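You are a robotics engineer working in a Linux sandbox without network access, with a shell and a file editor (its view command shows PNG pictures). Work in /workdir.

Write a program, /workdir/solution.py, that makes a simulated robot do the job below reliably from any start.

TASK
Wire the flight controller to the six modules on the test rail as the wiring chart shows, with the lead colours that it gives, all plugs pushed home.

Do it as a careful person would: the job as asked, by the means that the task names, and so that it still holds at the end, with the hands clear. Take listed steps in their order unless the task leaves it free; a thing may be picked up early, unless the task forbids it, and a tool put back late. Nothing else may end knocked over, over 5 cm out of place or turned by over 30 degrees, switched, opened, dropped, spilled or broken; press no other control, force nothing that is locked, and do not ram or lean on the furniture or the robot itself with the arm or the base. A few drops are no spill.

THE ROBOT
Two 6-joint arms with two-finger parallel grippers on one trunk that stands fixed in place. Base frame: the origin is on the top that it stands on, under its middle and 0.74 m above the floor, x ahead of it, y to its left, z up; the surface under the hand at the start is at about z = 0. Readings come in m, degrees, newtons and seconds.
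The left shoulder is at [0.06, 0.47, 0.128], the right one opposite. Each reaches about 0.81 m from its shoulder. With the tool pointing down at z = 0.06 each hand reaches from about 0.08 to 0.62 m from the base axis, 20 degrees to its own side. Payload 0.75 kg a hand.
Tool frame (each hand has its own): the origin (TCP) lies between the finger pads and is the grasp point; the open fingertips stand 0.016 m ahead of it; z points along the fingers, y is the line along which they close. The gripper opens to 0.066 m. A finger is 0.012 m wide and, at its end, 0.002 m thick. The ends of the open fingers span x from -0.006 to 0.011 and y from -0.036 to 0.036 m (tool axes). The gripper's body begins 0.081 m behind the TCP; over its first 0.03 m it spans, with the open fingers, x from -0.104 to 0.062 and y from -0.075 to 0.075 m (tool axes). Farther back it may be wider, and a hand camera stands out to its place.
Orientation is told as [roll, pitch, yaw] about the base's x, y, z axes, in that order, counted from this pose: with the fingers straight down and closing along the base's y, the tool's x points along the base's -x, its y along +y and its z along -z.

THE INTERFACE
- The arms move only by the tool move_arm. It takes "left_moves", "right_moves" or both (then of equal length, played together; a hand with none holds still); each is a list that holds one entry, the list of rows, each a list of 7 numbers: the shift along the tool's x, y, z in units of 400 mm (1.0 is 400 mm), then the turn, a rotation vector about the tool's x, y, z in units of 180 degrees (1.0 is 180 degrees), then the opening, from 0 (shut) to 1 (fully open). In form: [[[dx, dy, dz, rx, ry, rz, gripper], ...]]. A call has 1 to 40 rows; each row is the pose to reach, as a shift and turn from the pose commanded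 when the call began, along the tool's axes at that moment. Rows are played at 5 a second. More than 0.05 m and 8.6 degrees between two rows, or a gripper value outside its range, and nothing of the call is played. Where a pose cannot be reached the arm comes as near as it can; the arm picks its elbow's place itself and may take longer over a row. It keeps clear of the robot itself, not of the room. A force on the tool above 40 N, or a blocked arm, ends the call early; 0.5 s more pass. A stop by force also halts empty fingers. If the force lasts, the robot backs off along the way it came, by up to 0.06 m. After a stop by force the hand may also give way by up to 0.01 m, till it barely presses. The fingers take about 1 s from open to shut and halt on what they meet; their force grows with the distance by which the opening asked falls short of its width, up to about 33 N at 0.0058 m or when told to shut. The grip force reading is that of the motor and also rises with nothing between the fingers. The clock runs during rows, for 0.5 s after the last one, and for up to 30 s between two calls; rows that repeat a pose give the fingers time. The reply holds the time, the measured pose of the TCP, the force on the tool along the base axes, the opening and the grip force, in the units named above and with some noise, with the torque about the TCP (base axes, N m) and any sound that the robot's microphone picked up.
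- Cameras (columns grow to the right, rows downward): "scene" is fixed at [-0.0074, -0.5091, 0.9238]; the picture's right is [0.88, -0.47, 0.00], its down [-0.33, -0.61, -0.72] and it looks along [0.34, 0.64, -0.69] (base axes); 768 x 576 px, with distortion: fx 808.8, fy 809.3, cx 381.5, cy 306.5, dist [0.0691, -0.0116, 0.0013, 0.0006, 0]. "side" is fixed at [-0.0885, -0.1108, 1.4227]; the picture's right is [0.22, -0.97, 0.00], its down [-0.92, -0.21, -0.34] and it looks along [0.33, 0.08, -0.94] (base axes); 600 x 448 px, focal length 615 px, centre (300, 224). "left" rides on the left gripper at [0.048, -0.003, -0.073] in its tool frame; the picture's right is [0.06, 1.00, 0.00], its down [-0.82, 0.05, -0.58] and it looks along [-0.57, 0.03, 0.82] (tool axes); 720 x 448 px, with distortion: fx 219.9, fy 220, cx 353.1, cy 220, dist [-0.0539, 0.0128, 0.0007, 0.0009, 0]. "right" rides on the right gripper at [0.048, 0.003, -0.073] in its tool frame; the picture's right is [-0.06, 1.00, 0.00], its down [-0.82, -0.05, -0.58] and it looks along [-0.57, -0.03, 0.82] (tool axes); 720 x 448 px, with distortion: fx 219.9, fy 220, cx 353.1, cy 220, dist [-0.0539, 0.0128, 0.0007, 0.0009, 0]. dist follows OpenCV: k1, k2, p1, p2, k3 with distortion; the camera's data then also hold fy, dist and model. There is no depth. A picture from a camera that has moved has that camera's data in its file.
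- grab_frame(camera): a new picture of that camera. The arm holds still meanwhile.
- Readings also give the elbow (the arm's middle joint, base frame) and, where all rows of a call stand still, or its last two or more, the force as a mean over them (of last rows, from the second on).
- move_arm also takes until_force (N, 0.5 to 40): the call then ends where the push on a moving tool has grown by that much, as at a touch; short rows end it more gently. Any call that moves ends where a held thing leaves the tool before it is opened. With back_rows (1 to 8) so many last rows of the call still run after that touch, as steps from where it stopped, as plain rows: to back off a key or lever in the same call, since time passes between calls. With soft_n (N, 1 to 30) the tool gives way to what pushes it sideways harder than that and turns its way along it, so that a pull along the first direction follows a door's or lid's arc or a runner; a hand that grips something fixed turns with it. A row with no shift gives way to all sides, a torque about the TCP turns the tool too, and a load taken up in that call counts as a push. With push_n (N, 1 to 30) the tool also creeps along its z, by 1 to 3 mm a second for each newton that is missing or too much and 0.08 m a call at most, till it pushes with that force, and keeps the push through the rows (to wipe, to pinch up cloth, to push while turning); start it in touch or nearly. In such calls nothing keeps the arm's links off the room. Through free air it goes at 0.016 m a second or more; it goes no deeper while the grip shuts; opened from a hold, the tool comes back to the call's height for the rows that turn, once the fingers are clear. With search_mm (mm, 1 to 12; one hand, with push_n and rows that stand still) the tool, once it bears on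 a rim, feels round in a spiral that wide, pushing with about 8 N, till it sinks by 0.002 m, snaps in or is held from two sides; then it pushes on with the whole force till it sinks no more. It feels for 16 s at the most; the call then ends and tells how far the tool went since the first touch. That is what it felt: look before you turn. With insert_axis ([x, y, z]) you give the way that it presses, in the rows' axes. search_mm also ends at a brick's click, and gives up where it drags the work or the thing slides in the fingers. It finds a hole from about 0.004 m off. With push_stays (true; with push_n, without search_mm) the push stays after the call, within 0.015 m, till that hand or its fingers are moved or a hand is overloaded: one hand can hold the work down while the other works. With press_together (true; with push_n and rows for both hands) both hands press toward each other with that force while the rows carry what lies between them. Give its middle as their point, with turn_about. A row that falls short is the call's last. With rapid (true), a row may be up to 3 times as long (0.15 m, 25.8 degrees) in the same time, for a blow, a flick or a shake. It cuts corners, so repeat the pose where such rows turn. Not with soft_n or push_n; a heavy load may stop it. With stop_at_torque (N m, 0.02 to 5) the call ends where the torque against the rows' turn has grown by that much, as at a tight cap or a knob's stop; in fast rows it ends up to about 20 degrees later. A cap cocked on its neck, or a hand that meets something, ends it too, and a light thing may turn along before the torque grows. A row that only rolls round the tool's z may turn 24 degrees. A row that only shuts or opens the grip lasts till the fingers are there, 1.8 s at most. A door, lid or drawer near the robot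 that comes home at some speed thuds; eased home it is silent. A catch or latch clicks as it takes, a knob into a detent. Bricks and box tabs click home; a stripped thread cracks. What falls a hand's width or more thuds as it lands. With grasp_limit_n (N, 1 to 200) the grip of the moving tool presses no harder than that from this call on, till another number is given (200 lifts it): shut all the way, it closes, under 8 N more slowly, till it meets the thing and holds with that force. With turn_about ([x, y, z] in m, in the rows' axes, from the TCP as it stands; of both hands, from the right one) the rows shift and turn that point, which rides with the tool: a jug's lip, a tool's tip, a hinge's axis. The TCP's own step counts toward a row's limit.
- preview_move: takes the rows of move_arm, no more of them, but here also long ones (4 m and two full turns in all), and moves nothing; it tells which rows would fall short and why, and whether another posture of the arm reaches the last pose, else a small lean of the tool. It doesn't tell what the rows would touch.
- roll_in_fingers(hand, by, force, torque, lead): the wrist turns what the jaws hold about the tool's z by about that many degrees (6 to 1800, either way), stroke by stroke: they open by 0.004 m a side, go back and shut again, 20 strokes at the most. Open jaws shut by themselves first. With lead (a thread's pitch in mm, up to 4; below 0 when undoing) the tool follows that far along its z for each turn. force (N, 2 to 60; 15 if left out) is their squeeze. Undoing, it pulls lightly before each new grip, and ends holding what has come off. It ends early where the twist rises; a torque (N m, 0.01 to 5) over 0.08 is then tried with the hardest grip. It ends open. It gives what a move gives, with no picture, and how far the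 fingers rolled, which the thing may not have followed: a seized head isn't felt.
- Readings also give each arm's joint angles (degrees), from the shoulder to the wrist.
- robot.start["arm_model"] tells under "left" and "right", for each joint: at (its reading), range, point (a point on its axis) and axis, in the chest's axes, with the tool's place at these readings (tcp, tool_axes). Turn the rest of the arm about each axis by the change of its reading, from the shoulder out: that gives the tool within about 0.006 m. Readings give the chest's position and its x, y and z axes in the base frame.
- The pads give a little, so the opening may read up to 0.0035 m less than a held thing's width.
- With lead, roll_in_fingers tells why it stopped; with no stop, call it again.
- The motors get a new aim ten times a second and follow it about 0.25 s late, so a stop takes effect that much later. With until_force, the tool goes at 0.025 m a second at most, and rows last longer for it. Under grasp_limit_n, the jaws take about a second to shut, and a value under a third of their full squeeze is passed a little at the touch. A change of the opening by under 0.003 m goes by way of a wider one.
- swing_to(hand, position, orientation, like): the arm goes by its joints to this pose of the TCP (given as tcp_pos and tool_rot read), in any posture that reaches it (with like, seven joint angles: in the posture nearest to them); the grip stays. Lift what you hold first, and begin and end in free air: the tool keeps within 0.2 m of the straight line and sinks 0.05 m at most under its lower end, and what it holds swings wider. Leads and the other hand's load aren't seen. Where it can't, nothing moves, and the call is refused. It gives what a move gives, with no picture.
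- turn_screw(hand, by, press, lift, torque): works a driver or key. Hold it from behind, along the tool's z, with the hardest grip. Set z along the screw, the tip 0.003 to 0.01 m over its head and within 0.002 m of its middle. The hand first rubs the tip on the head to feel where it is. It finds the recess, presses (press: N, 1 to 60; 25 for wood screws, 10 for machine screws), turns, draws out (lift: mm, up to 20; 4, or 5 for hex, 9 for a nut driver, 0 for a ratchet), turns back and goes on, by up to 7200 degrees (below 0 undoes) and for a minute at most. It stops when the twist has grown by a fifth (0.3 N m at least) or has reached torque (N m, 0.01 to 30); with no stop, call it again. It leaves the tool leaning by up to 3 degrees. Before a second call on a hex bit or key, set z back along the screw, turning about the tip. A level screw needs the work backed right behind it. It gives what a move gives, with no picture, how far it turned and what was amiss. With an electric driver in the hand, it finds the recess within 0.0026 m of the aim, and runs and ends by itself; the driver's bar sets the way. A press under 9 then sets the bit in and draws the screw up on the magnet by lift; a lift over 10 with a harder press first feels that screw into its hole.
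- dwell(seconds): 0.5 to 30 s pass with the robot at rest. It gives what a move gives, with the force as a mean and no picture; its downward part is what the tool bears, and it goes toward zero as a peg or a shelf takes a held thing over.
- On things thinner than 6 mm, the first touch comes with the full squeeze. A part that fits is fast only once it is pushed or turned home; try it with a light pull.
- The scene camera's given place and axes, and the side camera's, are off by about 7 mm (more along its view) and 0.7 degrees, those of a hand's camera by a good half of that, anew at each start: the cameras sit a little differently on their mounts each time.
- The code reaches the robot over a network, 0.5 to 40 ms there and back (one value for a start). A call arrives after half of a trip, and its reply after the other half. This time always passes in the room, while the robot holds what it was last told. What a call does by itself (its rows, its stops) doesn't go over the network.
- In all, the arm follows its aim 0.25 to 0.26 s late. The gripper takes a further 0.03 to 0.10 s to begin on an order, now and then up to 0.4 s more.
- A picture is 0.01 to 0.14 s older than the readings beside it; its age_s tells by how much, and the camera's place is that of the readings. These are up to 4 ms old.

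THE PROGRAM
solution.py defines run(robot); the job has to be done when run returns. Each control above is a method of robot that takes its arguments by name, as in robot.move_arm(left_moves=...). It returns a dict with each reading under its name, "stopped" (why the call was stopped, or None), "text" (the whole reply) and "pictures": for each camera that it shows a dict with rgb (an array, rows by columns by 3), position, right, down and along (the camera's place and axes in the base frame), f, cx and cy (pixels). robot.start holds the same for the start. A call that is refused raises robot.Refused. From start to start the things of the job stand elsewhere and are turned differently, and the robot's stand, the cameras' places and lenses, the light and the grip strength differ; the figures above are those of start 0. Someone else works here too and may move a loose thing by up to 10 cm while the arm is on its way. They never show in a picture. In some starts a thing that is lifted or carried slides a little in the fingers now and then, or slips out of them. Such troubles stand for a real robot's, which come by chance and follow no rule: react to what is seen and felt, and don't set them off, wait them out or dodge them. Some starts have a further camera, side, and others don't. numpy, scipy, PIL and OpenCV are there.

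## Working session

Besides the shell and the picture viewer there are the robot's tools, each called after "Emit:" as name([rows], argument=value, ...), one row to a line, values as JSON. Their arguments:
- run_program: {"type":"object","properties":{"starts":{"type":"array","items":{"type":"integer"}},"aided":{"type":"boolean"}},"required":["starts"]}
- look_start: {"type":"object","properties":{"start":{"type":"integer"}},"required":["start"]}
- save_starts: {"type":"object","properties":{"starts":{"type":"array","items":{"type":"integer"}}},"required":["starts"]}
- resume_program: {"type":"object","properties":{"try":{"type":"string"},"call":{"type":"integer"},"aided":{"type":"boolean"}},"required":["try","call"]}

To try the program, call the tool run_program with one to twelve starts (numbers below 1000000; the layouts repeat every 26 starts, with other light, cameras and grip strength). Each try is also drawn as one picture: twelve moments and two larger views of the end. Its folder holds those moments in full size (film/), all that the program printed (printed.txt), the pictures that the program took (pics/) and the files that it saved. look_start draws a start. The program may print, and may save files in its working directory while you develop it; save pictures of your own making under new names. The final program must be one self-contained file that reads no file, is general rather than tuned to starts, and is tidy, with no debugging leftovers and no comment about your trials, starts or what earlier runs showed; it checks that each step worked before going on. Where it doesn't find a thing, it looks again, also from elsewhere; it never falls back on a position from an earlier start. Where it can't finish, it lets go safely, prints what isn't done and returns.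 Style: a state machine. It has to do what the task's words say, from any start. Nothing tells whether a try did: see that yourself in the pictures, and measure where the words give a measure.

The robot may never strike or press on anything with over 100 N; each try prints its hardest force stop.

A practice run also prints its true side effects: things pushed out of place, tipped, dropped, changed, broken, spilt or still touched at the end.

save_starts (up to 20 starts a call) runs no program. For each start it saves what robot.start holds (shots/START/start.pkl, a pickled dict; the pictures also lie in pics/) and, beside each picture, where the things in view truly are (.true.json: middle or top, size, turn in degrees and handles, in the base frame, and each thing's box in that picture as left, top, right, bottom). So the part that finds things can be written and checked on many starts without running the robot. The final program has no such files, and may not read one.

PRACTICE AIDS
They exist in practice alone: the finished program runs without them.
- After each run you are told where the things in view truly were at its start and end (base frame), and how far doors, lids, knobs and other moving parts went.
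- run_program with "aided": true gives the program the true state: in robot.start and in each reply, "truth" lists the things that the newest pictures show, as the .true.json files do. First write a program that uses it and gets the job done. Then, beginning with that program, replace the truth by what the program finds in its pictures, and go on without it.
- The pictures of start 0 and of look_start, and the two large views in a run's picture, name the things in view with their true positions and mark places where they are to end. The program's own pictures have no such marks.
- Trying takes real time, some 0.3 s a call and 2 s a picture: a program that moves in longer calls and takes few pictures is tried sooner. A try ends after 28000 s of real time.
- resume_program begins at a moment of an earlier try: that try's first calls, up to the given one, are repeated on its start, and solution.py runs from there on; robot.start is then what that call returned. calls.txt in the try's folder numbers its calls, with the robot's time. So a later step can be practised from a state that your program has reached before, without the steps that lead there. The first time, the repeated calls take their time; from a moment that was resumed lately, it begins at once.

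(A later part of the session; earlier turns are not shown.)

View /workdir/tmp/a.png

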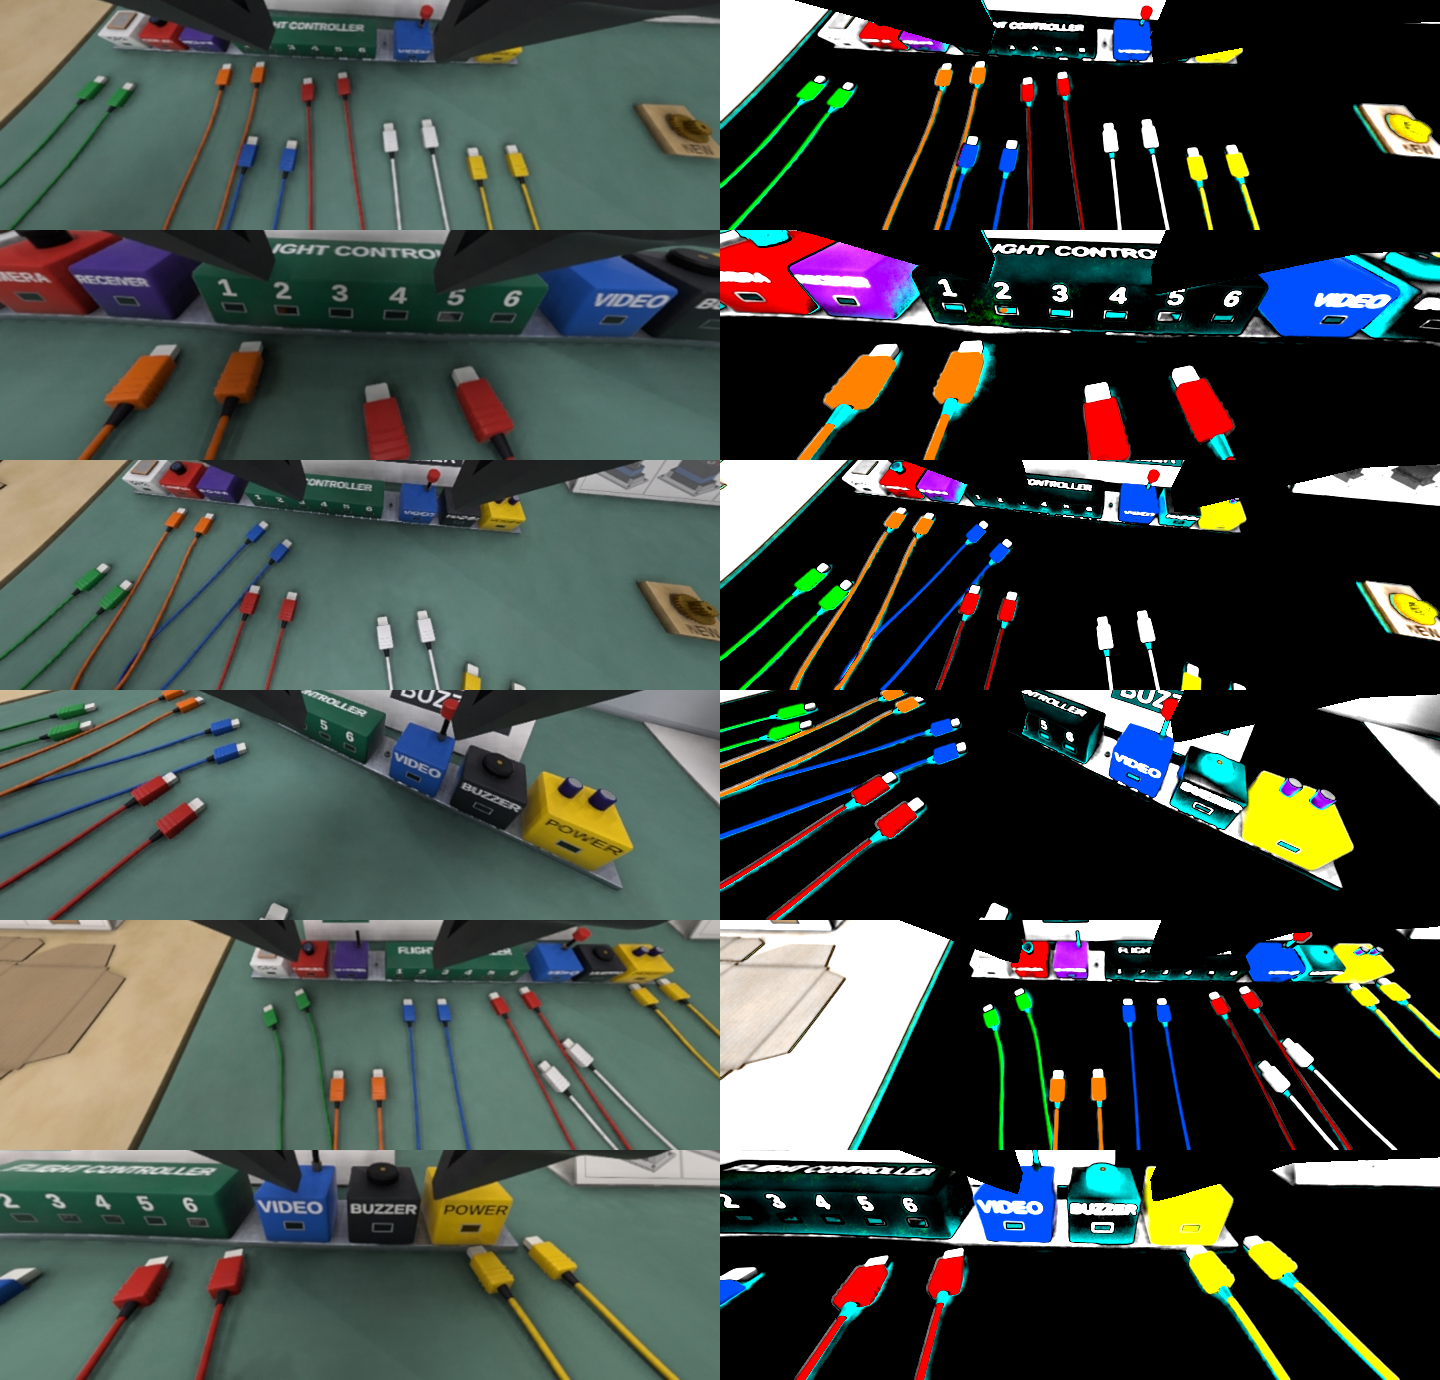

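```bash
cd /workdir && ls && wc -l src/*.py && cat build.py dev.py off.py && cat src/00_head.py src/10_geometry.py src/20_picture.py src/30_arm.py
```

```text
ba.py
build.py
dev.py
geo.py
kin.py
lib0.py
mont.py
off.py
pics
runs
sfm.py
shots
sol.py
solution.py
src
start0
t1.py
t2.py
t3.py
t4.py
t5.py
t6.py
t7.py
tmp
   40 src/00_head.py
   56 src/10_geometry.py
   70 src/20_picture.py
  155 src/30_arm.py
   94 src/40_calibrate.py
   97 src/50_rail.py
   49 src/55_colour.py
  111 src/60_plugs.py
  672 total
"""build.py [final | lib | extra files...]"""
import sys, glob, re
args=sys.argv[1:]
src=''.join(open(f).read() for f in sorted(glob.glob('/workdir/src/*.py')))
open('/workdir/sol.py','w').write(src+open('/workdir/dev.py').read())
if args==['final']:
    open('/workdir/solution.py','w').write(''.join(l for l in src.splitlines(True) if not l.rstrip().endswith('#dev')))
elif args!=['lib']:
    open('/workdir/solution.py','w').write(src+open('/workdir/dev.py').read()+''.join('\n\n'+open(f).read() for f in args))


# ---- dev only
import pickle, time, os
np.set_printoptions(suppress=True, linewidth=200)
_LOG = []
def trace(kind, *a):
    if not _LOG: _LOG.extend([open('log.txt', 'w') if not os.environ.get('OFFLINE') else None, 0, 0])
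    f = _LOG[0]
    if f is None:
        if kind == 'note': print(*a)
        return
    if kind == 'move':
        arm = a[0]; _LOG[1] += 1; t = arm.tool
        r = Rotation.from_matrix(t[:3, :3] @ FINGERS_DOWN).as_euler('xyz', degrees=True)
        extra = ' | '.join(l for l in arm.text.split('\n') if not l.startswith(('left', 'right', 'chest', 'time_s')))
        f.write(f"{_LOG[1]} mv {arm.name[0]} n{a[1]} {(t[:3, 3] * 1000).round(1)} {r.round(1)} e{(difference(arm.aim, arm.reading)[:3] * 1000).round(1)} F{arm.force} op{arm.opening*1000:.1f} sq{arm.squeeze} {a[2] or ''} {extra}\n")
    elif kind == 'picture':
        p = a[0]; _LOG[1] += 1; _LOG[2] += 1
        os.makedirs('pk', exist_ok=True)
        d = dict(p.__dict__); d.update(arm=p.arm.name, errors=p.arm.errors, frame=p.arm.frame, white=p.arm.white, mat=p.arm.mat, clear=None, rgb=cv2.imencode('.png', p.rgb)[1])
        pickle.dump(d, open(f'pk/{_LOG[1]:04d}.pkl', 'wb'))
        f.write(f"{_LOG[1]} pic {p.arm.name}\n")
    elif kind == 'call':
        _LOG[1] += 1
    else:
        f.write('# ' + ' '.join(map(str, a)) + '\n')
    f.flush()
import os; os.environ['OFFLINE']='1'
from sol import *
import types, glob, sys, re
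def fake(st):
    return types.SimpleNamespace(start=pickle.load(open(f'/workdir/shots/{st}/start.pkl','rb')))
def from_log(arm,l):
    arm.reading=pose(l['R'],l['p']); arm.joints=arm.solve(arm.reading,np.radians(l['q'])[arm.used])[0]; arm.opening=l['op']
    return Picture(arm,l['pic'])
_A={}
def load(path):
    """a traced picture, with the calibration that it had"""
    d=pickle.load(open(path,'rb')); import copy
    if d['arm'] not in _A: _A[d['arm']]=Arm(fake(0),d['arm'])
    arm=copy.copy(_A[d['arm']]); arm.errors=d['errors']; arm.frame=d['frame']; arm.white=d['white']; arm.mat=d['mat']
    p=Picture.__new__(Picture); p.__dict__.update(d); p.arm=arm; p.rgb=cv2.imdecode(d['rgb'],1); p.clear=p.clear_of_fingers()
    return p
COL=dict(red=(255,0,0),orange=(255,130,0),yellow=(255,255,0),green=(0,255,0),blue=(0,80,255),purple=(170,0,255),white=(255,255,255),black=(0,255,255))
def classes(p):
    L=shades(p); return np.clip(sum(L[k][...,None]*np.array(COL[k]) for k in L),0,255).astype('u1')
def cal_arm(st):
    log=pickle.load(open(f'runs/005_start{st}/log.pkl','rb')); L=Arm(fake(st),'left'); c=pickle.load(open(f'tmp/cal{st}.pkl','rb')); L.errors,L.frame=c[:2]
    L.survey=[from_log(L,l) for l in log if l['arm']=='left']; learn_colours(L); return L,log
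def save(name,rows):
    cv2.imwrite(f'/workdir/tmp/{name}.png',np.vstack([np.hstack(r) for r in rows])[...,::-1])
def draw(p,plug,im,col=(255,255,0),S=1,o=(0,0)):
    for b in (SHELL,BODY,BOOT):
        u=((p.project(apply(plug,corners(b)))-o+0.5)*S-0.5).astype('f4')
        cv2.polylines(im,[np.round(cv2.convexHull(u)*16).astype('i4')],True,col,1,cv2.LINE_AA,4)
def zoom(p,plug,S=4,w=64,h=64,cl=False,more=()):
    c=p.project(plug[:3,3]); o=np.round(c-[w/2,h/2]).astype(int)
    src=classes(p) if cl else (255*(p.rgb/255.)**0.7).astype('u1')
    im=cv2.resize(cv2.getRectSubPix(src,(w,h),(o[0]+(w-1)/2,o[1]+(h-1)/2)),None,fx=S,fy=S,interpolation=cv2.INTER_CUBIC)
    draw(p,plug,im,(255,0,255),S,o)
    for m in more: draw(p,m,im,(0,255,255),S,o)
    return np.ascontiguousarray(im[::-1,::-1])
def show(T): return f"{(T[:3,3]*1000).round(1)} {Rotation.from_matrix(T[:3,:3]).as_euler('xyz',degrees=True).round(1)}"
"""Wire the flight controller to the six modules on the test rail, as the wiring chart shows."""
import itertools

import cv2
import numpy as np
from scipy.optimize import least_squares, linear_sum_assignment, minimize
from scipy.sparse import coo_matrix
from scipy.sparse.csgraph import connected_components
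from scipy.spatial.transform import Rotation

# The robot (m, s, radians).
FINGERS_DOWN = np.diag([-1.0, 1.0, -1.0])
FULL_OPENING = 0.066
ROW_TIME, ROW_TURN = 0.2, np.radians(7)
LEAST_ELBOW = np.radians(30)
FINGER_END = np.array([0.003, 0.0, 0.016])          # middle of the fingers' ends, tool axes
FINGER_OUTLINE = np.array([[-0.010, -0.0002, -0.058], [-0.0025, -0.0002, 0.0163], [0.0085, -0.0002, 0.0165],
                           [0.0085, 0.002, 0.0165], [0.017, 0.028, -0.030], [0.019, 0.07, -0.040]])
JOINT_LEAD = np.radians([[-0.15, -0.7, -0.45, -0.1, -0.3, -0.2], [0.2, 0.05, 0.45, 0.4, 0.15, 0.2]])
ERROR_SPREAD = np.array([1e-5] + [0.035] * 5 + [0.007] * 3 + [0.004] * 2 + [0.008])

# The rail, in its own frame: x = 0 is its face, y = 0 the controller's middle, z = 0 the bench.
PORT_Y = 0.029 * (2.5 - np.arange(6))
MODULE_Y = np.array([0.245, 0.190, 0.135, -0.135, -0.190, -0.245])
SOCKET_Y = np.r_[PORT_Y, MODULE_Y]
SOCKET_Z = 0.021
SOCKET_RIM, SOCKET_MOUTH = np.array([0.0128, 0.0074]), np.array([0.0110, 0.0056])

# A plug, in its own frame: x toward its tip from the middle of its body, y along its width.
BODY = np.array([[-0.012, -0.007, -0.005], [0.012, 0.007, 0.005]])
SHELL = np.array([[0.012, -0.0052, -0.0026], [0.022, 0.0052, 0.0026]])
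BOOT = np.array([[-0.020, -0.0022, -0.0022], [-0.012, 0.0022, 0.0022]])
STUB = np.array([[-0.028, -0.0018, -0.0018], [-0.020, 0.0018, 0.0018]])

# Paints as they look in white light, and how far (degrees) their hue may stray.
PAINTS = {"red": ((180, 35, 35), 11), "orange": ((235, 115, 38), 11), "yellow": ((205, 168, 25), 13),
          "green": ((50, 140, 68), 22), "blue": ((48, 100, 200), 20), "purple": ((78, 44, 150), 18)}
LEADS = ("white", "yellow", "orange", "red", "green", "blue")
LYING_SPREAD = (0.01, 0.01, 0.0003, 0.02, 0.02, 0.4)
RAIL_DEPTH, RAIL_END = 0.048, 0.285


# --------------------------------------------------------------------------- geometry

def pose(rotation=np.eye(3), place=(0, 0, 0)):
    matrix = np.eye(4)
    matrix[:3, :3], matrix[:3, 3] = rotation, place
    return matrix


def turn(vector):
    return cv2.Rodrigues(np.asarray(vector, float))[0]


def turn_vector(rotation):
    return Rotation.from_matrix(rotation).as_rotvec()


def euler(roll, pitch, yaw):
    return Rotation.from_euler("xyz", [roll, pitch, yaw], degrees=True).as_matrix()


def inverse(matrix):
    return pose(matrix[:3, :3].T, -matrix[:3, :3].T @ matrix[:3, 3])


def apply(matrix, points):
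    return np.asarray(points) @ matrix[:3, :3].T + matrix[:3, 3]


def shifted(matrix, shift):
    return pose(place=shift) @ matrix


def difference(goal, present):
    """Shift and turn from one pose to another, along the fixed axes."""
    return np.r_[goal[:3, 3] - present[:3, 3], turn_vector(goal[:3, :3] @ present[:3, :3].T)]


def nudged(matrix, step):
    return pose(turn(step[3:]) @ matrix[:3, :3], matrix[:3, 3] + step[:3])


def hand_pose(place, tilt=0.0, yaw=0.0):
    """The fingers point down, leaning forward by tilt, turned about the vertical by yaw (degrees)."""
    return pose(euler(0, -tilt, yaw) @ FINGERS_DOWN, place)


def wrapped(degrees):
    return (degrees + 180.0) % 360.0 - 180.0


def vertex(before, at, after):
    """Where the parabola through three samples has its top, from the middle one."""
    bend = before - 2 * at + after
    return float(np.clip(0.5 * (before - after) / bend, -1, 1)) if bend < 0 else 0.0


# --------------------------------------------------------------------------- pictures

class Picture:
    """A hand camera's picture. Its pose follows the arm's calibration and is told in the arm's frame."""

    def __init__(self, arm, data):
        self.arm, self.rgb = arm, np.ascontiguousarray(data["rgb"])
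        self.focal = np.array([data["f"], data.get("fy", data["f"])])
        self.centre = np.array([data["cx"], data["cy"]]) - 0.5
        self.dist = np.array(data.get("dist", np.zeros(5)), float)
        u, _, v = np.linalg.svd(np.stack([data["right"], data["down"], data["along"]], 1))
        self.read_pose = pose(u @ v, data["position"])
        self.read_tool, self.joints, self.opening = arm.reading, arm.joints, arm.opening
        self.features = self.layers = None
        self.refresh()

    def pose_with(self, errors):
        return self.arm.bend(self.joints, errors[:6]) @ self.read_pose @ pose(turn(errors[6:9]), errors[9:12])

    def refresh(self):
        self.pose = self.arm.frame @ self.pose_with(self.arm.errors)
        self.tool = self.arm.frame @ self.arm.bend(self.joints, self.arm.errors[:6]) @ self.read_tool
        self.clear = self.clear_of_fingers()

    def pixels(self, seen):
        """Pixels of points that are given in the camera's own axes."""
        depth = np.maximum(seen[..., 2], 1e-4)
        x, y = np.clip(seen[..., 0] / depth, -4, 4), np.clip(seen[..., 1] / depth, -4, 4)
        k1, k2, p1, p2, k3 = self.dist
        r2 = x * x + y * y
        gain = 1 + r2 * (k1 + r2 * (k2 + r2 * k3))
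        return self.centre + self.focal * np.stack([x * gain + 2 * p1 * x * y + p2 * (r2 + 2 * x * x),
                                                    y * gain + p1 * (r2 + 2 * y * y) + 2 * p2 * x * y], -1)

    def project(self, points):
        return self.pixels(apply(inverse(self.pose), points))

    def rays(self, pixels):
        """Unit directions through pixels, in the camera's own axes."""
        lens = np.array([[self.focal[0], 0, self.centre[0]], [0, self.focal[1], self.centre[1]], [0, 0, 1]])
        flat = cv2.undistortPointsIter(np.asarray(pixels, float).reshape(-1, 1, 2), lens, self.dist,
                                       None, None, (3, 30, 1e-9))[:, 0]
        rays = np.c_[flat, np.ones(len(flat))]
        return rays / np.linalg.norm(rays, axis=1)[:, None]

    def clear_of_fingers(self):
        """1 where the gripper doesn't hide the room."""
        height, width = self.rgb.shape[:2]
        clear = np.ones((height, width), np.float32)
        for side in (1, -1):
            corners = (FINGER_OUTLINE + [0, self.opening / 2, 0]) * [1, side, 1]
            outline = np.concatenate([np.linspace(a, b, 8) for a, b in zip(corners, corners[1:])])
            line = self.project(apply(self.tool, outline))
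            edge = width if side > 0 else -1
            line = np.r_[[[line[0, 0], height]], line, [[edge, line[-1, 1]], [edge, height]]]
            cv2.fillPoly(clear, [np.round(line * 8).astype(np.int32)], 0, shift=3)
        return clear

    def sample(self, layer, points):
        """A layer of the picture, read where a grid of points falls; 0 outside it."""
        where = self.project(points).astype(np.float32)
        return cv2.remap(layer, where[..., 0], where[..., 1], cv2.INTER_LINEAR)


def grid(origin, across, down, columns, rows):
    """Points of a plane, one for each pixel of a flat view of it."""
    return (np.asarray(origin) + np.arange(columns)[None, :, None] * np.asarray(across)
            + np.arange(rows)[:, None, None] * np.asarray(down))


# --------------------------------------------------------------------------- the arm

class Arm:
    """One arm. Poses are true ones, in the rail's frame once that is known; 'reading' and 'aim' are the motors'."""

    def __init__(self, robot, name):
        self.robot, self.name = robot, name
        model = robot.start["arm_model"][name]
        chest = np.array(robot.start["chest position"])
        self.used = [j for j, axis in enumerate(model["axis"]) if np.any(axis)]
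        self.axes = np.array(model["axis"])[self.used]
        self.axes /= np.linalg.norm(self.axes, axis=1)[:, None]
        self.points = np.array(model["point"])[self.used] + chest
        self.zero = np.radians(model["at"])[self.used]
        self.limits = np.radians(model["range"])[self.used]
        u, _, v = np.linalg.svd(np.array(model["tool_axes"]).T)
        self.tool_at_zero = pose(u @ v, np.array(model["tcp"]) + chest)
        self.errors = np.zeros(12)
        self.frame = np.eye(4)
        self.read(robot.start)
        self.aim, self.grip = self.reading, min(1.0, self.opening / FULL_OPENING)
        self.lead = JOINT_LEAD.copy()
        self.survey, self.white, self.mat = [], None, None

    # -- kinematics

    def chain(self, joints):
        """The tool's pose and its Jacobian."""
        link, lines = np.eye(4), []
        for axis, point, angle in zip(self.axes, self.points, joints - self.zero):
            lines.append((link[:3, :3] @ axis, apply(link, point)))
            rotation = turn(axis * angle)
            link = link @ pose(rotation, point - rotation @ point)
        tool = link @ self.tool_at_zero
        axes, points = np.array(lines).transpose(1, 0, 2)
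        return tool, np.c_[np.cross(axes, tool[:3, 3] - points), axes].T

    def bend(self, joints, offsets):
        """What offsets of the joints do to the hand."""
        return self.chain(joints + offsets)[0] @ inverse(self.chain(joints)[0])

    def solve(self, goal, joints):
        """Joint angles for a pose, and how far (m) they fall short of it."""
        weight = np.array([1, 1, 1, 0.2, 0.2, 0.2])
        for _ in range(40):
            tool, jacobian = self.chain(joints)
            miss, jacobian = weight * difference(goal, tool), weight[:, None] * jacobian
            if np.linalg.norm(miss) < 1e-6:
                break
            step = np.linalg.solve(jacobian.T @ jacobian + 1e-5 * np.eye(6), jacobian.T @ miss)
            joints = np.clip(joints + step / max(1, np.abs(step).max() / 0.3), *self.limits.T)
        return joints, np.linalg.norm(miss)

    def joints_for(self, goal):
        """The joint readings at which the hand truly has this pose, and how far they fall short."""
        joints, short = self.solve(inverse(self.frame) @ goal, self.joints + self.errors[:6])
        return joints - self.errors[:6], short

    def reaches(self, goal):
        joints, short = self.joints_for(goal)
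        room = np.minimum(joints - self.limits[:, 0], self.limits[:, 1] - joints)
        return bool(short < 1e-4 and room.min() > np.radians(3) and joints[2] > LEAST_ELBOW)

    @property
    def tool(self):
        return self.frame @ self.bend(self.joints, self.errors[:6]) @ self.reading

    # -- talking to the robot

    def read(self, reply):
        name = self.name
        self.reading = pose(euler(*reply[name + "_tool_rot"]) @ FINGERS_DOWN, reply[name + "_tcp_pos"])
        self.joints = self.solve(self.reading, np.radians(reply[name + "_joint angles"])[self.used])[0]
        self.opening, self.squeeze = reply[name + "_opening"], reply[name + "_grip_force"]
        self.force = np.array(reply[name + "_contact_force"])
        self.stopped, self.text = reply["stopped"], reply["text"]

    def look(self):
        picture = Picture(self, self.robot.grab_frame(camera=self.name)["pictures"][self.name])
        trace("picture", picture)  #dev
        return picture

    def play(self, aims, grip=None, speed=0.2, rest=0, **options):
        """Lead the motors' aim through these poses. False if the call was stopped."""
        self.grip = self.grip if grip is None else grip
        path, last = [], self.aim
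        for aim in aims:
            step = difference(aim, last)
            count = max(np.linalg.norm(step[:3]) / (speed * ROW_TIME), np.linalg.norm(step[3:]) / ROW_TURN, 1)
            count = int(np.ceil(count - 1e-6))
            path += [nudged(last, step * (k + 1) / count) for k in range(count)]
            last = aim
        path += path[-1:] * rest
        for first in range(0, len(path), 40):
            part = [inverse(self.aim) @ aim for aim in path[first:first + 40]]
            rows = [np.r_[row[:3, 3] / 0.4, turn_vector(row[:3, :3]) / np.pi, self.grip].tolist() for row in part]
            self.read(self.robot.move_arm(**{self.name + "_moves": [rows]}, **options))
            self.aim = self.aim @ part[-1]
            trace("move", self, len(rows), options)  #dev
            if self.stopped:
                self.aim = self.reading
                return False
        return True

    # -- moving against the joints' friction

    def aim_for(self, goal, joints):
        """The aim that draws the joints from these angles to a true pose: each joint needs a lead."""
        wanted = self.joints_for(goal)[0]
        way = np.clip((wanted - joints) / np.radians(0.3), -1, 1)
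        return self.chain(wanted + self.lead.mean(0) + way * (self.lead[1] - self.lead[0]) / 4)[0], wanted

    def move(self, *goals, **options):
        """Go through true poses; the hand ends some millimetres off."""
        aims, joints = [], self.joints
        for goal in goals:
            aim, joints = self.aim_for(goal, joints)
            aims.append(aim)
        return self.play(aims, **options)

    def creep(self, goal, slack=0.00015, learn=True, **options):
        """One short step to a true pose. Each joint gets the lead that it last needed to move that way."""
        before, wanted = self.joints, self.joints_for(goal)[0]
        aimed = self.solve(self.aim, before)[0]
        lever = np.maximum(np.linalg.norm(self.chain(before)[1][:3], axis=0), 0.06)
        need = wanted - before
        way, every = (need > 0).astype(int), np.arange(6)
        moving = np.abs(need) * lever > slack
        aimed = np.where(moving, wanted + self.lead[way, every], aimed)
        if not self.play([self.chain(aimed)[0]], **{"speed": 0.02, **options}):
            return False
        for j in every[moving & learn]:
            sign, lead = np.sign(need[j]), aimed[j] - self.joints[j]
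            if (self.joints[j] - before[j]) * sign * lever[j] > slack:
                self.lead[way[j], j] += 0.7 * (lead - self.lead[way[j], j])
            else:
                self.lead[way[j], j] = lead + sign * 0.3 * (self.lead[1, j] - self.lead[0, j]) / 4
            self.lead[1 - way[j], j] = sign * min(sign * self.lead[1 - way[j], j],
                                                  sign * self.lead[way[j], j] - np.radians(0.1))
        return True

    def settle(self, goal, within=0.001, tries=6, **options):
        """Creep till the hand is that near to a true pose."""
        for _ in range(tries):
            miss = difference(goal, self.tool)
            if np.linalg.norm(miss[:3]) < within and np.linalg.norm(miss[3:]) < np.radians(1):
                return True
            if not self.creep(goal, **options):
                return False
        return np.linalg.norm(difference(goal, self.tool)[:3]) < within

    def fingers(self, opening, rest=2, **options):
        return self.play([self.aim], grip=opening / FULL_OPENING, rest=rest, **options)
```

```bash
cd /workdir && cat src/40_calibrate.py src/50_rail.py
```

```text
# --------------------------------------------------------------------------- self-calibration

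def features_of(picture):
    if picture.features is None:
        mask = cv2.erode((picture.clear > 0).astype(np.uint8), np.ones((11, 11)))
        sift = cv2.SIFT_create(contrastThreshold=0.02, enable_precise_upscale=True)
        keys, words = sift.detectAndCompute(cv2.cvtColor(picture.rgb, cv2.COLOR_RGB2GRAY), mask)
        small = [k for k, key in enumerate(keys) if key.size < 9]
        picture.features = (np.array([keys[k].pt for k in small]), words[small]) if len(small) > 2 else ([], [])
    return picture.features


def feature_tracks(pictures, poses):
    """Features seen in three pictures or more: for each sighting its picture, its track and its pixel."""
    found = [features_of(picture) for picture in pictures]
    first = np.cumsum([0] + [len(pixels) for pixels, _ in found])
    usable = [i for i, (pixels, _) in enumerate(found) if len(pixels)]
    rays = {i: pictures[i].rays(found[i][0]) @ poses[i][:3, :3].T for i in usable}
    links = [(0, 0)]
    for i, j in itertools.combinations(usable, 2):
        for best, second in cv2.BFMatcher().knnMatch(found[i][1], found[j][1], 2):
            if best.distance < 0.72 * second.distance:
                normal = np.cross(poses[j][:3, 3] - poses[i][:3, 3], rays[i][best.queryIdx])
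                if abs(normal @ rays[j][best.trainIdx]) < 0.06 * np.linalg.norm(normal):
                    links.append((first[i] + best.queryIdx, first[j] + best.trainIdx))
    graph = coo_matrix((np.ones(len(links)), np.array(links).T), shape=(first[-1] + 1,) * 2)
    track = connected_components(graph, directed=False)[1][:-1]
    shot = np.repeat(np.arange(len(pictures)), np.diff(first))
    counts = np.zeros((len(track) + 1, len(pictures)), int)
    np.add.at(counts, (track, shot), 1)
    keep = ((counts.sum(1) >= 3) & (counts.max(1) == 1))[track]
    pixels = np.concatenate([np.reshape(pixels, (-1, 2)) for pixels, _ in found])
    return shot[keep], np.unique(track[keep], return_inverse=True)[1], pixels[keep]


def summed(index, values):
    total = np.zeros((index.max() + 1,) + values.shape[1:])
    np.add.at(total, index, values)
    return total


def calibrate(arm):
    """Bundle adjustment of the survey pictures: finds the joints' offsets and how the camera sits on the hand.

    Returns the points that it found in the room (in the arm's frame), or None if they don't bear it out."""
    pictures, errors = arm.survey, arm.errors.copy()

    def poses_with(values):
        return np.array([picture.pose_with(values) for picture in pictures])

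    def misses(poses, points):
        seen = np.einsum("nji,nj->ni", poses[shot, :3, :3], points[track] - poses[shot, :3, 3])
        return pictures[0].pixels(seen) - pixels

    poses = poses_with(errors)
    shot, track, pixels = feature_tracks(pictures, poses)
    if len(shot) < 150:
        return None
    rays = np.einsum("nij,nj->ni", poses[shot, :3, :3], pictures[0].rays(pixels))
    across = np.eye(3) - rays[:, :, None] * rays[:, None, :]
    points = np.linalg.solve(summed(track, across) + 1e-9 * np.eye(3), summed(track, across @ poses[shot, :3, 3:]))[..., 0]
    far = np.linalg.norm(points[track] - poses[shot, :3, 3], axis=1)
    wild = summed(track, (np.linalg.norm(misses(poses, points), axis=1) > 18) | (far > 0.8) | (far < 0.03)) > 0
    keep = ~wild[track]
    if keep.sum() < 150:
        return None
    shot, track, pixels, points = shot[keep], (np.cumsum(~wild) - 1)[track[keep]], pixels[keep], points[~wild]

    for step in range(18):
        miss = misses(poses, points)
        weight = 4 / (1 + (miss ** 2).sum(1) / max(0.3, 5 * 0.75 ** step) ** 2)
        by_error = np.stack([misses(poses_with(errors + d), points) - miss for d in 1e-6 * np.eye(12)], -1) / 1e-6
        by_point = np.stack([misses(poses, points + d) - miss for d in 1e-6 * np.eye(3)], -1) / 1e-6
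        weighted = (by_point * weight[:, None, None]).transpose(0, 2, 1)
        own = np.linalg.inv(summed(track, weighted @ by_point) + 10 * np.eye(3))
        mixed, pull = summed(track, weighted @ by_error), summed(track, weighted @ miss[..., None])
        normal = (np.einsum("n,nai,naj->ij", weight, by_error, by_error) + np.diag(ERROR_SPREAD ** -2.0)
                  - np.einsum("pai,paj->ij", mixed, own @ mixed))
        slope = (np.einsum("n,nai,na->i", weight, by_error, miss) + errors / ERROR_SPREAD ** 2
                 - np.einsum("pai,pa->i", mixed, (own @ pull)[..., 0]))
        change = -np.linalg.solve(normal, slope)
        errors, points = errors + change, points - (own @ (pull + mixed @ change[:, None]))[..., 0]
        poses = poses_with(errors)

    miss = np.linalg.norm(misses(poses, points), axis=1)
    trace("note", f"calibrate {arm.name} {len(pictures)} pics {len(miss)} obs med {np.median(miss):.3f} dq {np.degrees(errors[:9]).round(2)} {(errors[9:]*1000).round(1)}")  #dev
    if np.median(miss) > 0.6:
        return None
    arm.errors = errors
    for picture in pictures:
        picture.refresh()
    return points[summed(track, miss > 1) == 0]


# --------------------------------------------------------------------------- the rail

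def paleness(picture):
    return picture.rgb.min(2).astype(np.float32)


def socket_pattern(size, margin):
    """A socket's dark mouth in its pale rim, at so many metres a pixel."""
    half = np.ceil((SOCKET_RIM / 2 + margin) / size).astype(int)
    y, z = np.meshgrid(*[np.abs(np.arange(-n, n + 1)) * size for n in half])

    def inside(extent):
        return np.clip((extent[0] / 2 - y) / size + 0.5, 0, 1) * np.clip((extent[1] / 2 - z) / size + 0.5, 0, 1)

    pattern = 0.25 + 0.75 * inside(SOCKET_RIM) - 0.85 * inside(SOCKET_MOUTH)
    return cv2.GaussianBlur(pattern.astype(np.float32), (0, 0), 0.0005 / size, borderType=cv2.BORDER_REPLICATE)


def spot_controller(picture):
    """The best match to the controller's row of numbered sockets: its score, and the rail's frame in the arm's."""
    size, best = 0.001, (0.0, None)
    face = np.full((31, 175), 0.25, np.float32)
    socket = socket_pattern(size, 0.001)
    rows, columns = np.array(socket.shape) // 2
    for number, y in enumerate(PORT_Y, 1):
        column = int(round(87 - y / size))
        face[23 - rows:24 + rows, column - columns:column + columns + 1] = socket
        digit = np.zeros((31 * 4, 175 * 4), np.uint8)
        cv2.putText(digit, str(number), (4 * column - 20, 58), cv2.FONT_HERSHEY_SIMPLEX, 2.0, 255, 7)
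        face += cv2.resize(digit, face.shape[::-1], interpolation=cv2.INTER_AREA) / np.float32(255)
    face = cv2.GaussianBlur(face, (0, 0), 0.8)
    pale, (x0, y0, _) = paleness(picture), picture.pose[:3, 3]
    for yaw in (-9, -6, -3, 0, 3, 6, 9):
        for ahead in np.arange(0.06, 0.34, 0.005):
            frame = pose(euler(0, 0, yaw), (x0, y0, 0)) @ pose(place=(ahead, 0, 0))
            points = apply(frame, grid((0, 0.25, SOCKET_Z + 0.043), (0, -size, 0), (0, 0, -size), 500, 71))
            scores = cv2.matchTemplate(picture.sample(pale, points), face, cv2.TM_CCOEFF_NORMED)
            _, score, _, (column, row) = cv2.minMaxLoc(scores)
            if score > best[0]:
                best = score, pose(frame[:3, :3], points[row + 23, column + 87] - [0, 0, SOCKET_Z])
    return best


def sight_socket(picture, centre, reach):
    """Where a socket shows on the rail's face, within reach of a point: (point, score), or None."""
    size = 0.0004
    pattern = socket_pattern(size, 0.0002)
    rows, columns = np.array(pattern.shape) + 2 * int(reach / size + 1)
    points = grid(np.asarray(centre) + [0, columns // 2 * size, rows // 2 * size], (0, -size, 0), (0, 0, -size), columns, rows)
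    scores = cv2.matchTemplate(picture.sample(paleness(picture), points), pattern, cv2.TM_CCOEFF_NORMED)
    hidden = (picture.sample(picture.clear, points) < 0.99).astype(np.float32)
    scores[cv2.matchTemplate(hidden, np.ones_like(pattern), cv2.TM_CCORR) > 0.5] = -1
    _, score, _, (column, row) = cv2.minMaxLoc(scores)
    around = scores[max(row - 1, 0):row + 2, max(column - 1, 0):column + 2]
    if score < 0.5 or around.shape != (3, 3) or around.min() == -1:
        return None
    offset = [0, -vertex(*around[1]) * size, -vertex(*around[:, 1]) * size]
    return points[row + pattern.shape[0] // 2, column + pattern.shape[1] // 2] + offset, score


def set_frame(arm, frame):
    arm.frame = frame
    for picture in arm.survey:
        picture.refresh()


def fit_rail(arm):
    """Move the arm's frame till the sockets in its survey pictures lie where the rail has them. True if they do."""
    foot = arm.points[0] * [1, 1, 0]
    for reach in (0.008, 0.005, 0.003, 0.002):
        eyes, marks, sockets = [], [], []
        for picture in arm.survey:
            eye = picture.pose[:3, 3]
            for y in SOCKET_Y:
                socket = np.array([0, y, SOCKET_Z])
                far = np.linalg.norm(socket - eye)
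                sighting = -eye[0] / far ** 2 > 2.6 and sight_socket(picture, socket, reach)
                if sighting:
                    eyes.append(eye), marks.append(sighting[0]), sockets.append(socket)
        if len(marks) < 8:
            return False
        eyes, marks, sockets = np.array(eyes), np.array(marks), np.array(sockets)

        def misses(step):
            change = nudged(np.eye(4), step)
            start, ray = apply(change, eyes), (marks - eyes) @ change[:3, :3].T
            on_face = start - ray * start[:, :1] / ray[:, :1]
            miss = (on_face - sockets)[:, 1:] * -start[:, :1] / (ray ** 2).sum(1)[:, None]
            return np.r_[miss.ravel() / 0.002, apply(change @ arm.frame, foot)[2] / 0.001]

        fit = least_squares(misses, np.zeros(6), loss="cauchy", f_scale=reach / 0.002, x_scale=0.001)
        set_frame(arm, nudged(np.eye(4), fit.x) @ arm.frame)
    good = np.hypot(*fit.fun[:-1].reshape(-1, 2).T) < 2
    trace("note", f"rail {arm.name} {len(good)} sightings {good.sum()} good rms {fit.fun[:-1].reshape(-1, 2)[good].std(0).round(2)} frame {difference(inverse(arm.frame), np.eye(4)).round(4)}")  #dev
    return good.sum() >= max(8, 0.6 * len(good)) and len(set(sockets[good, 1])) >= 3
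```

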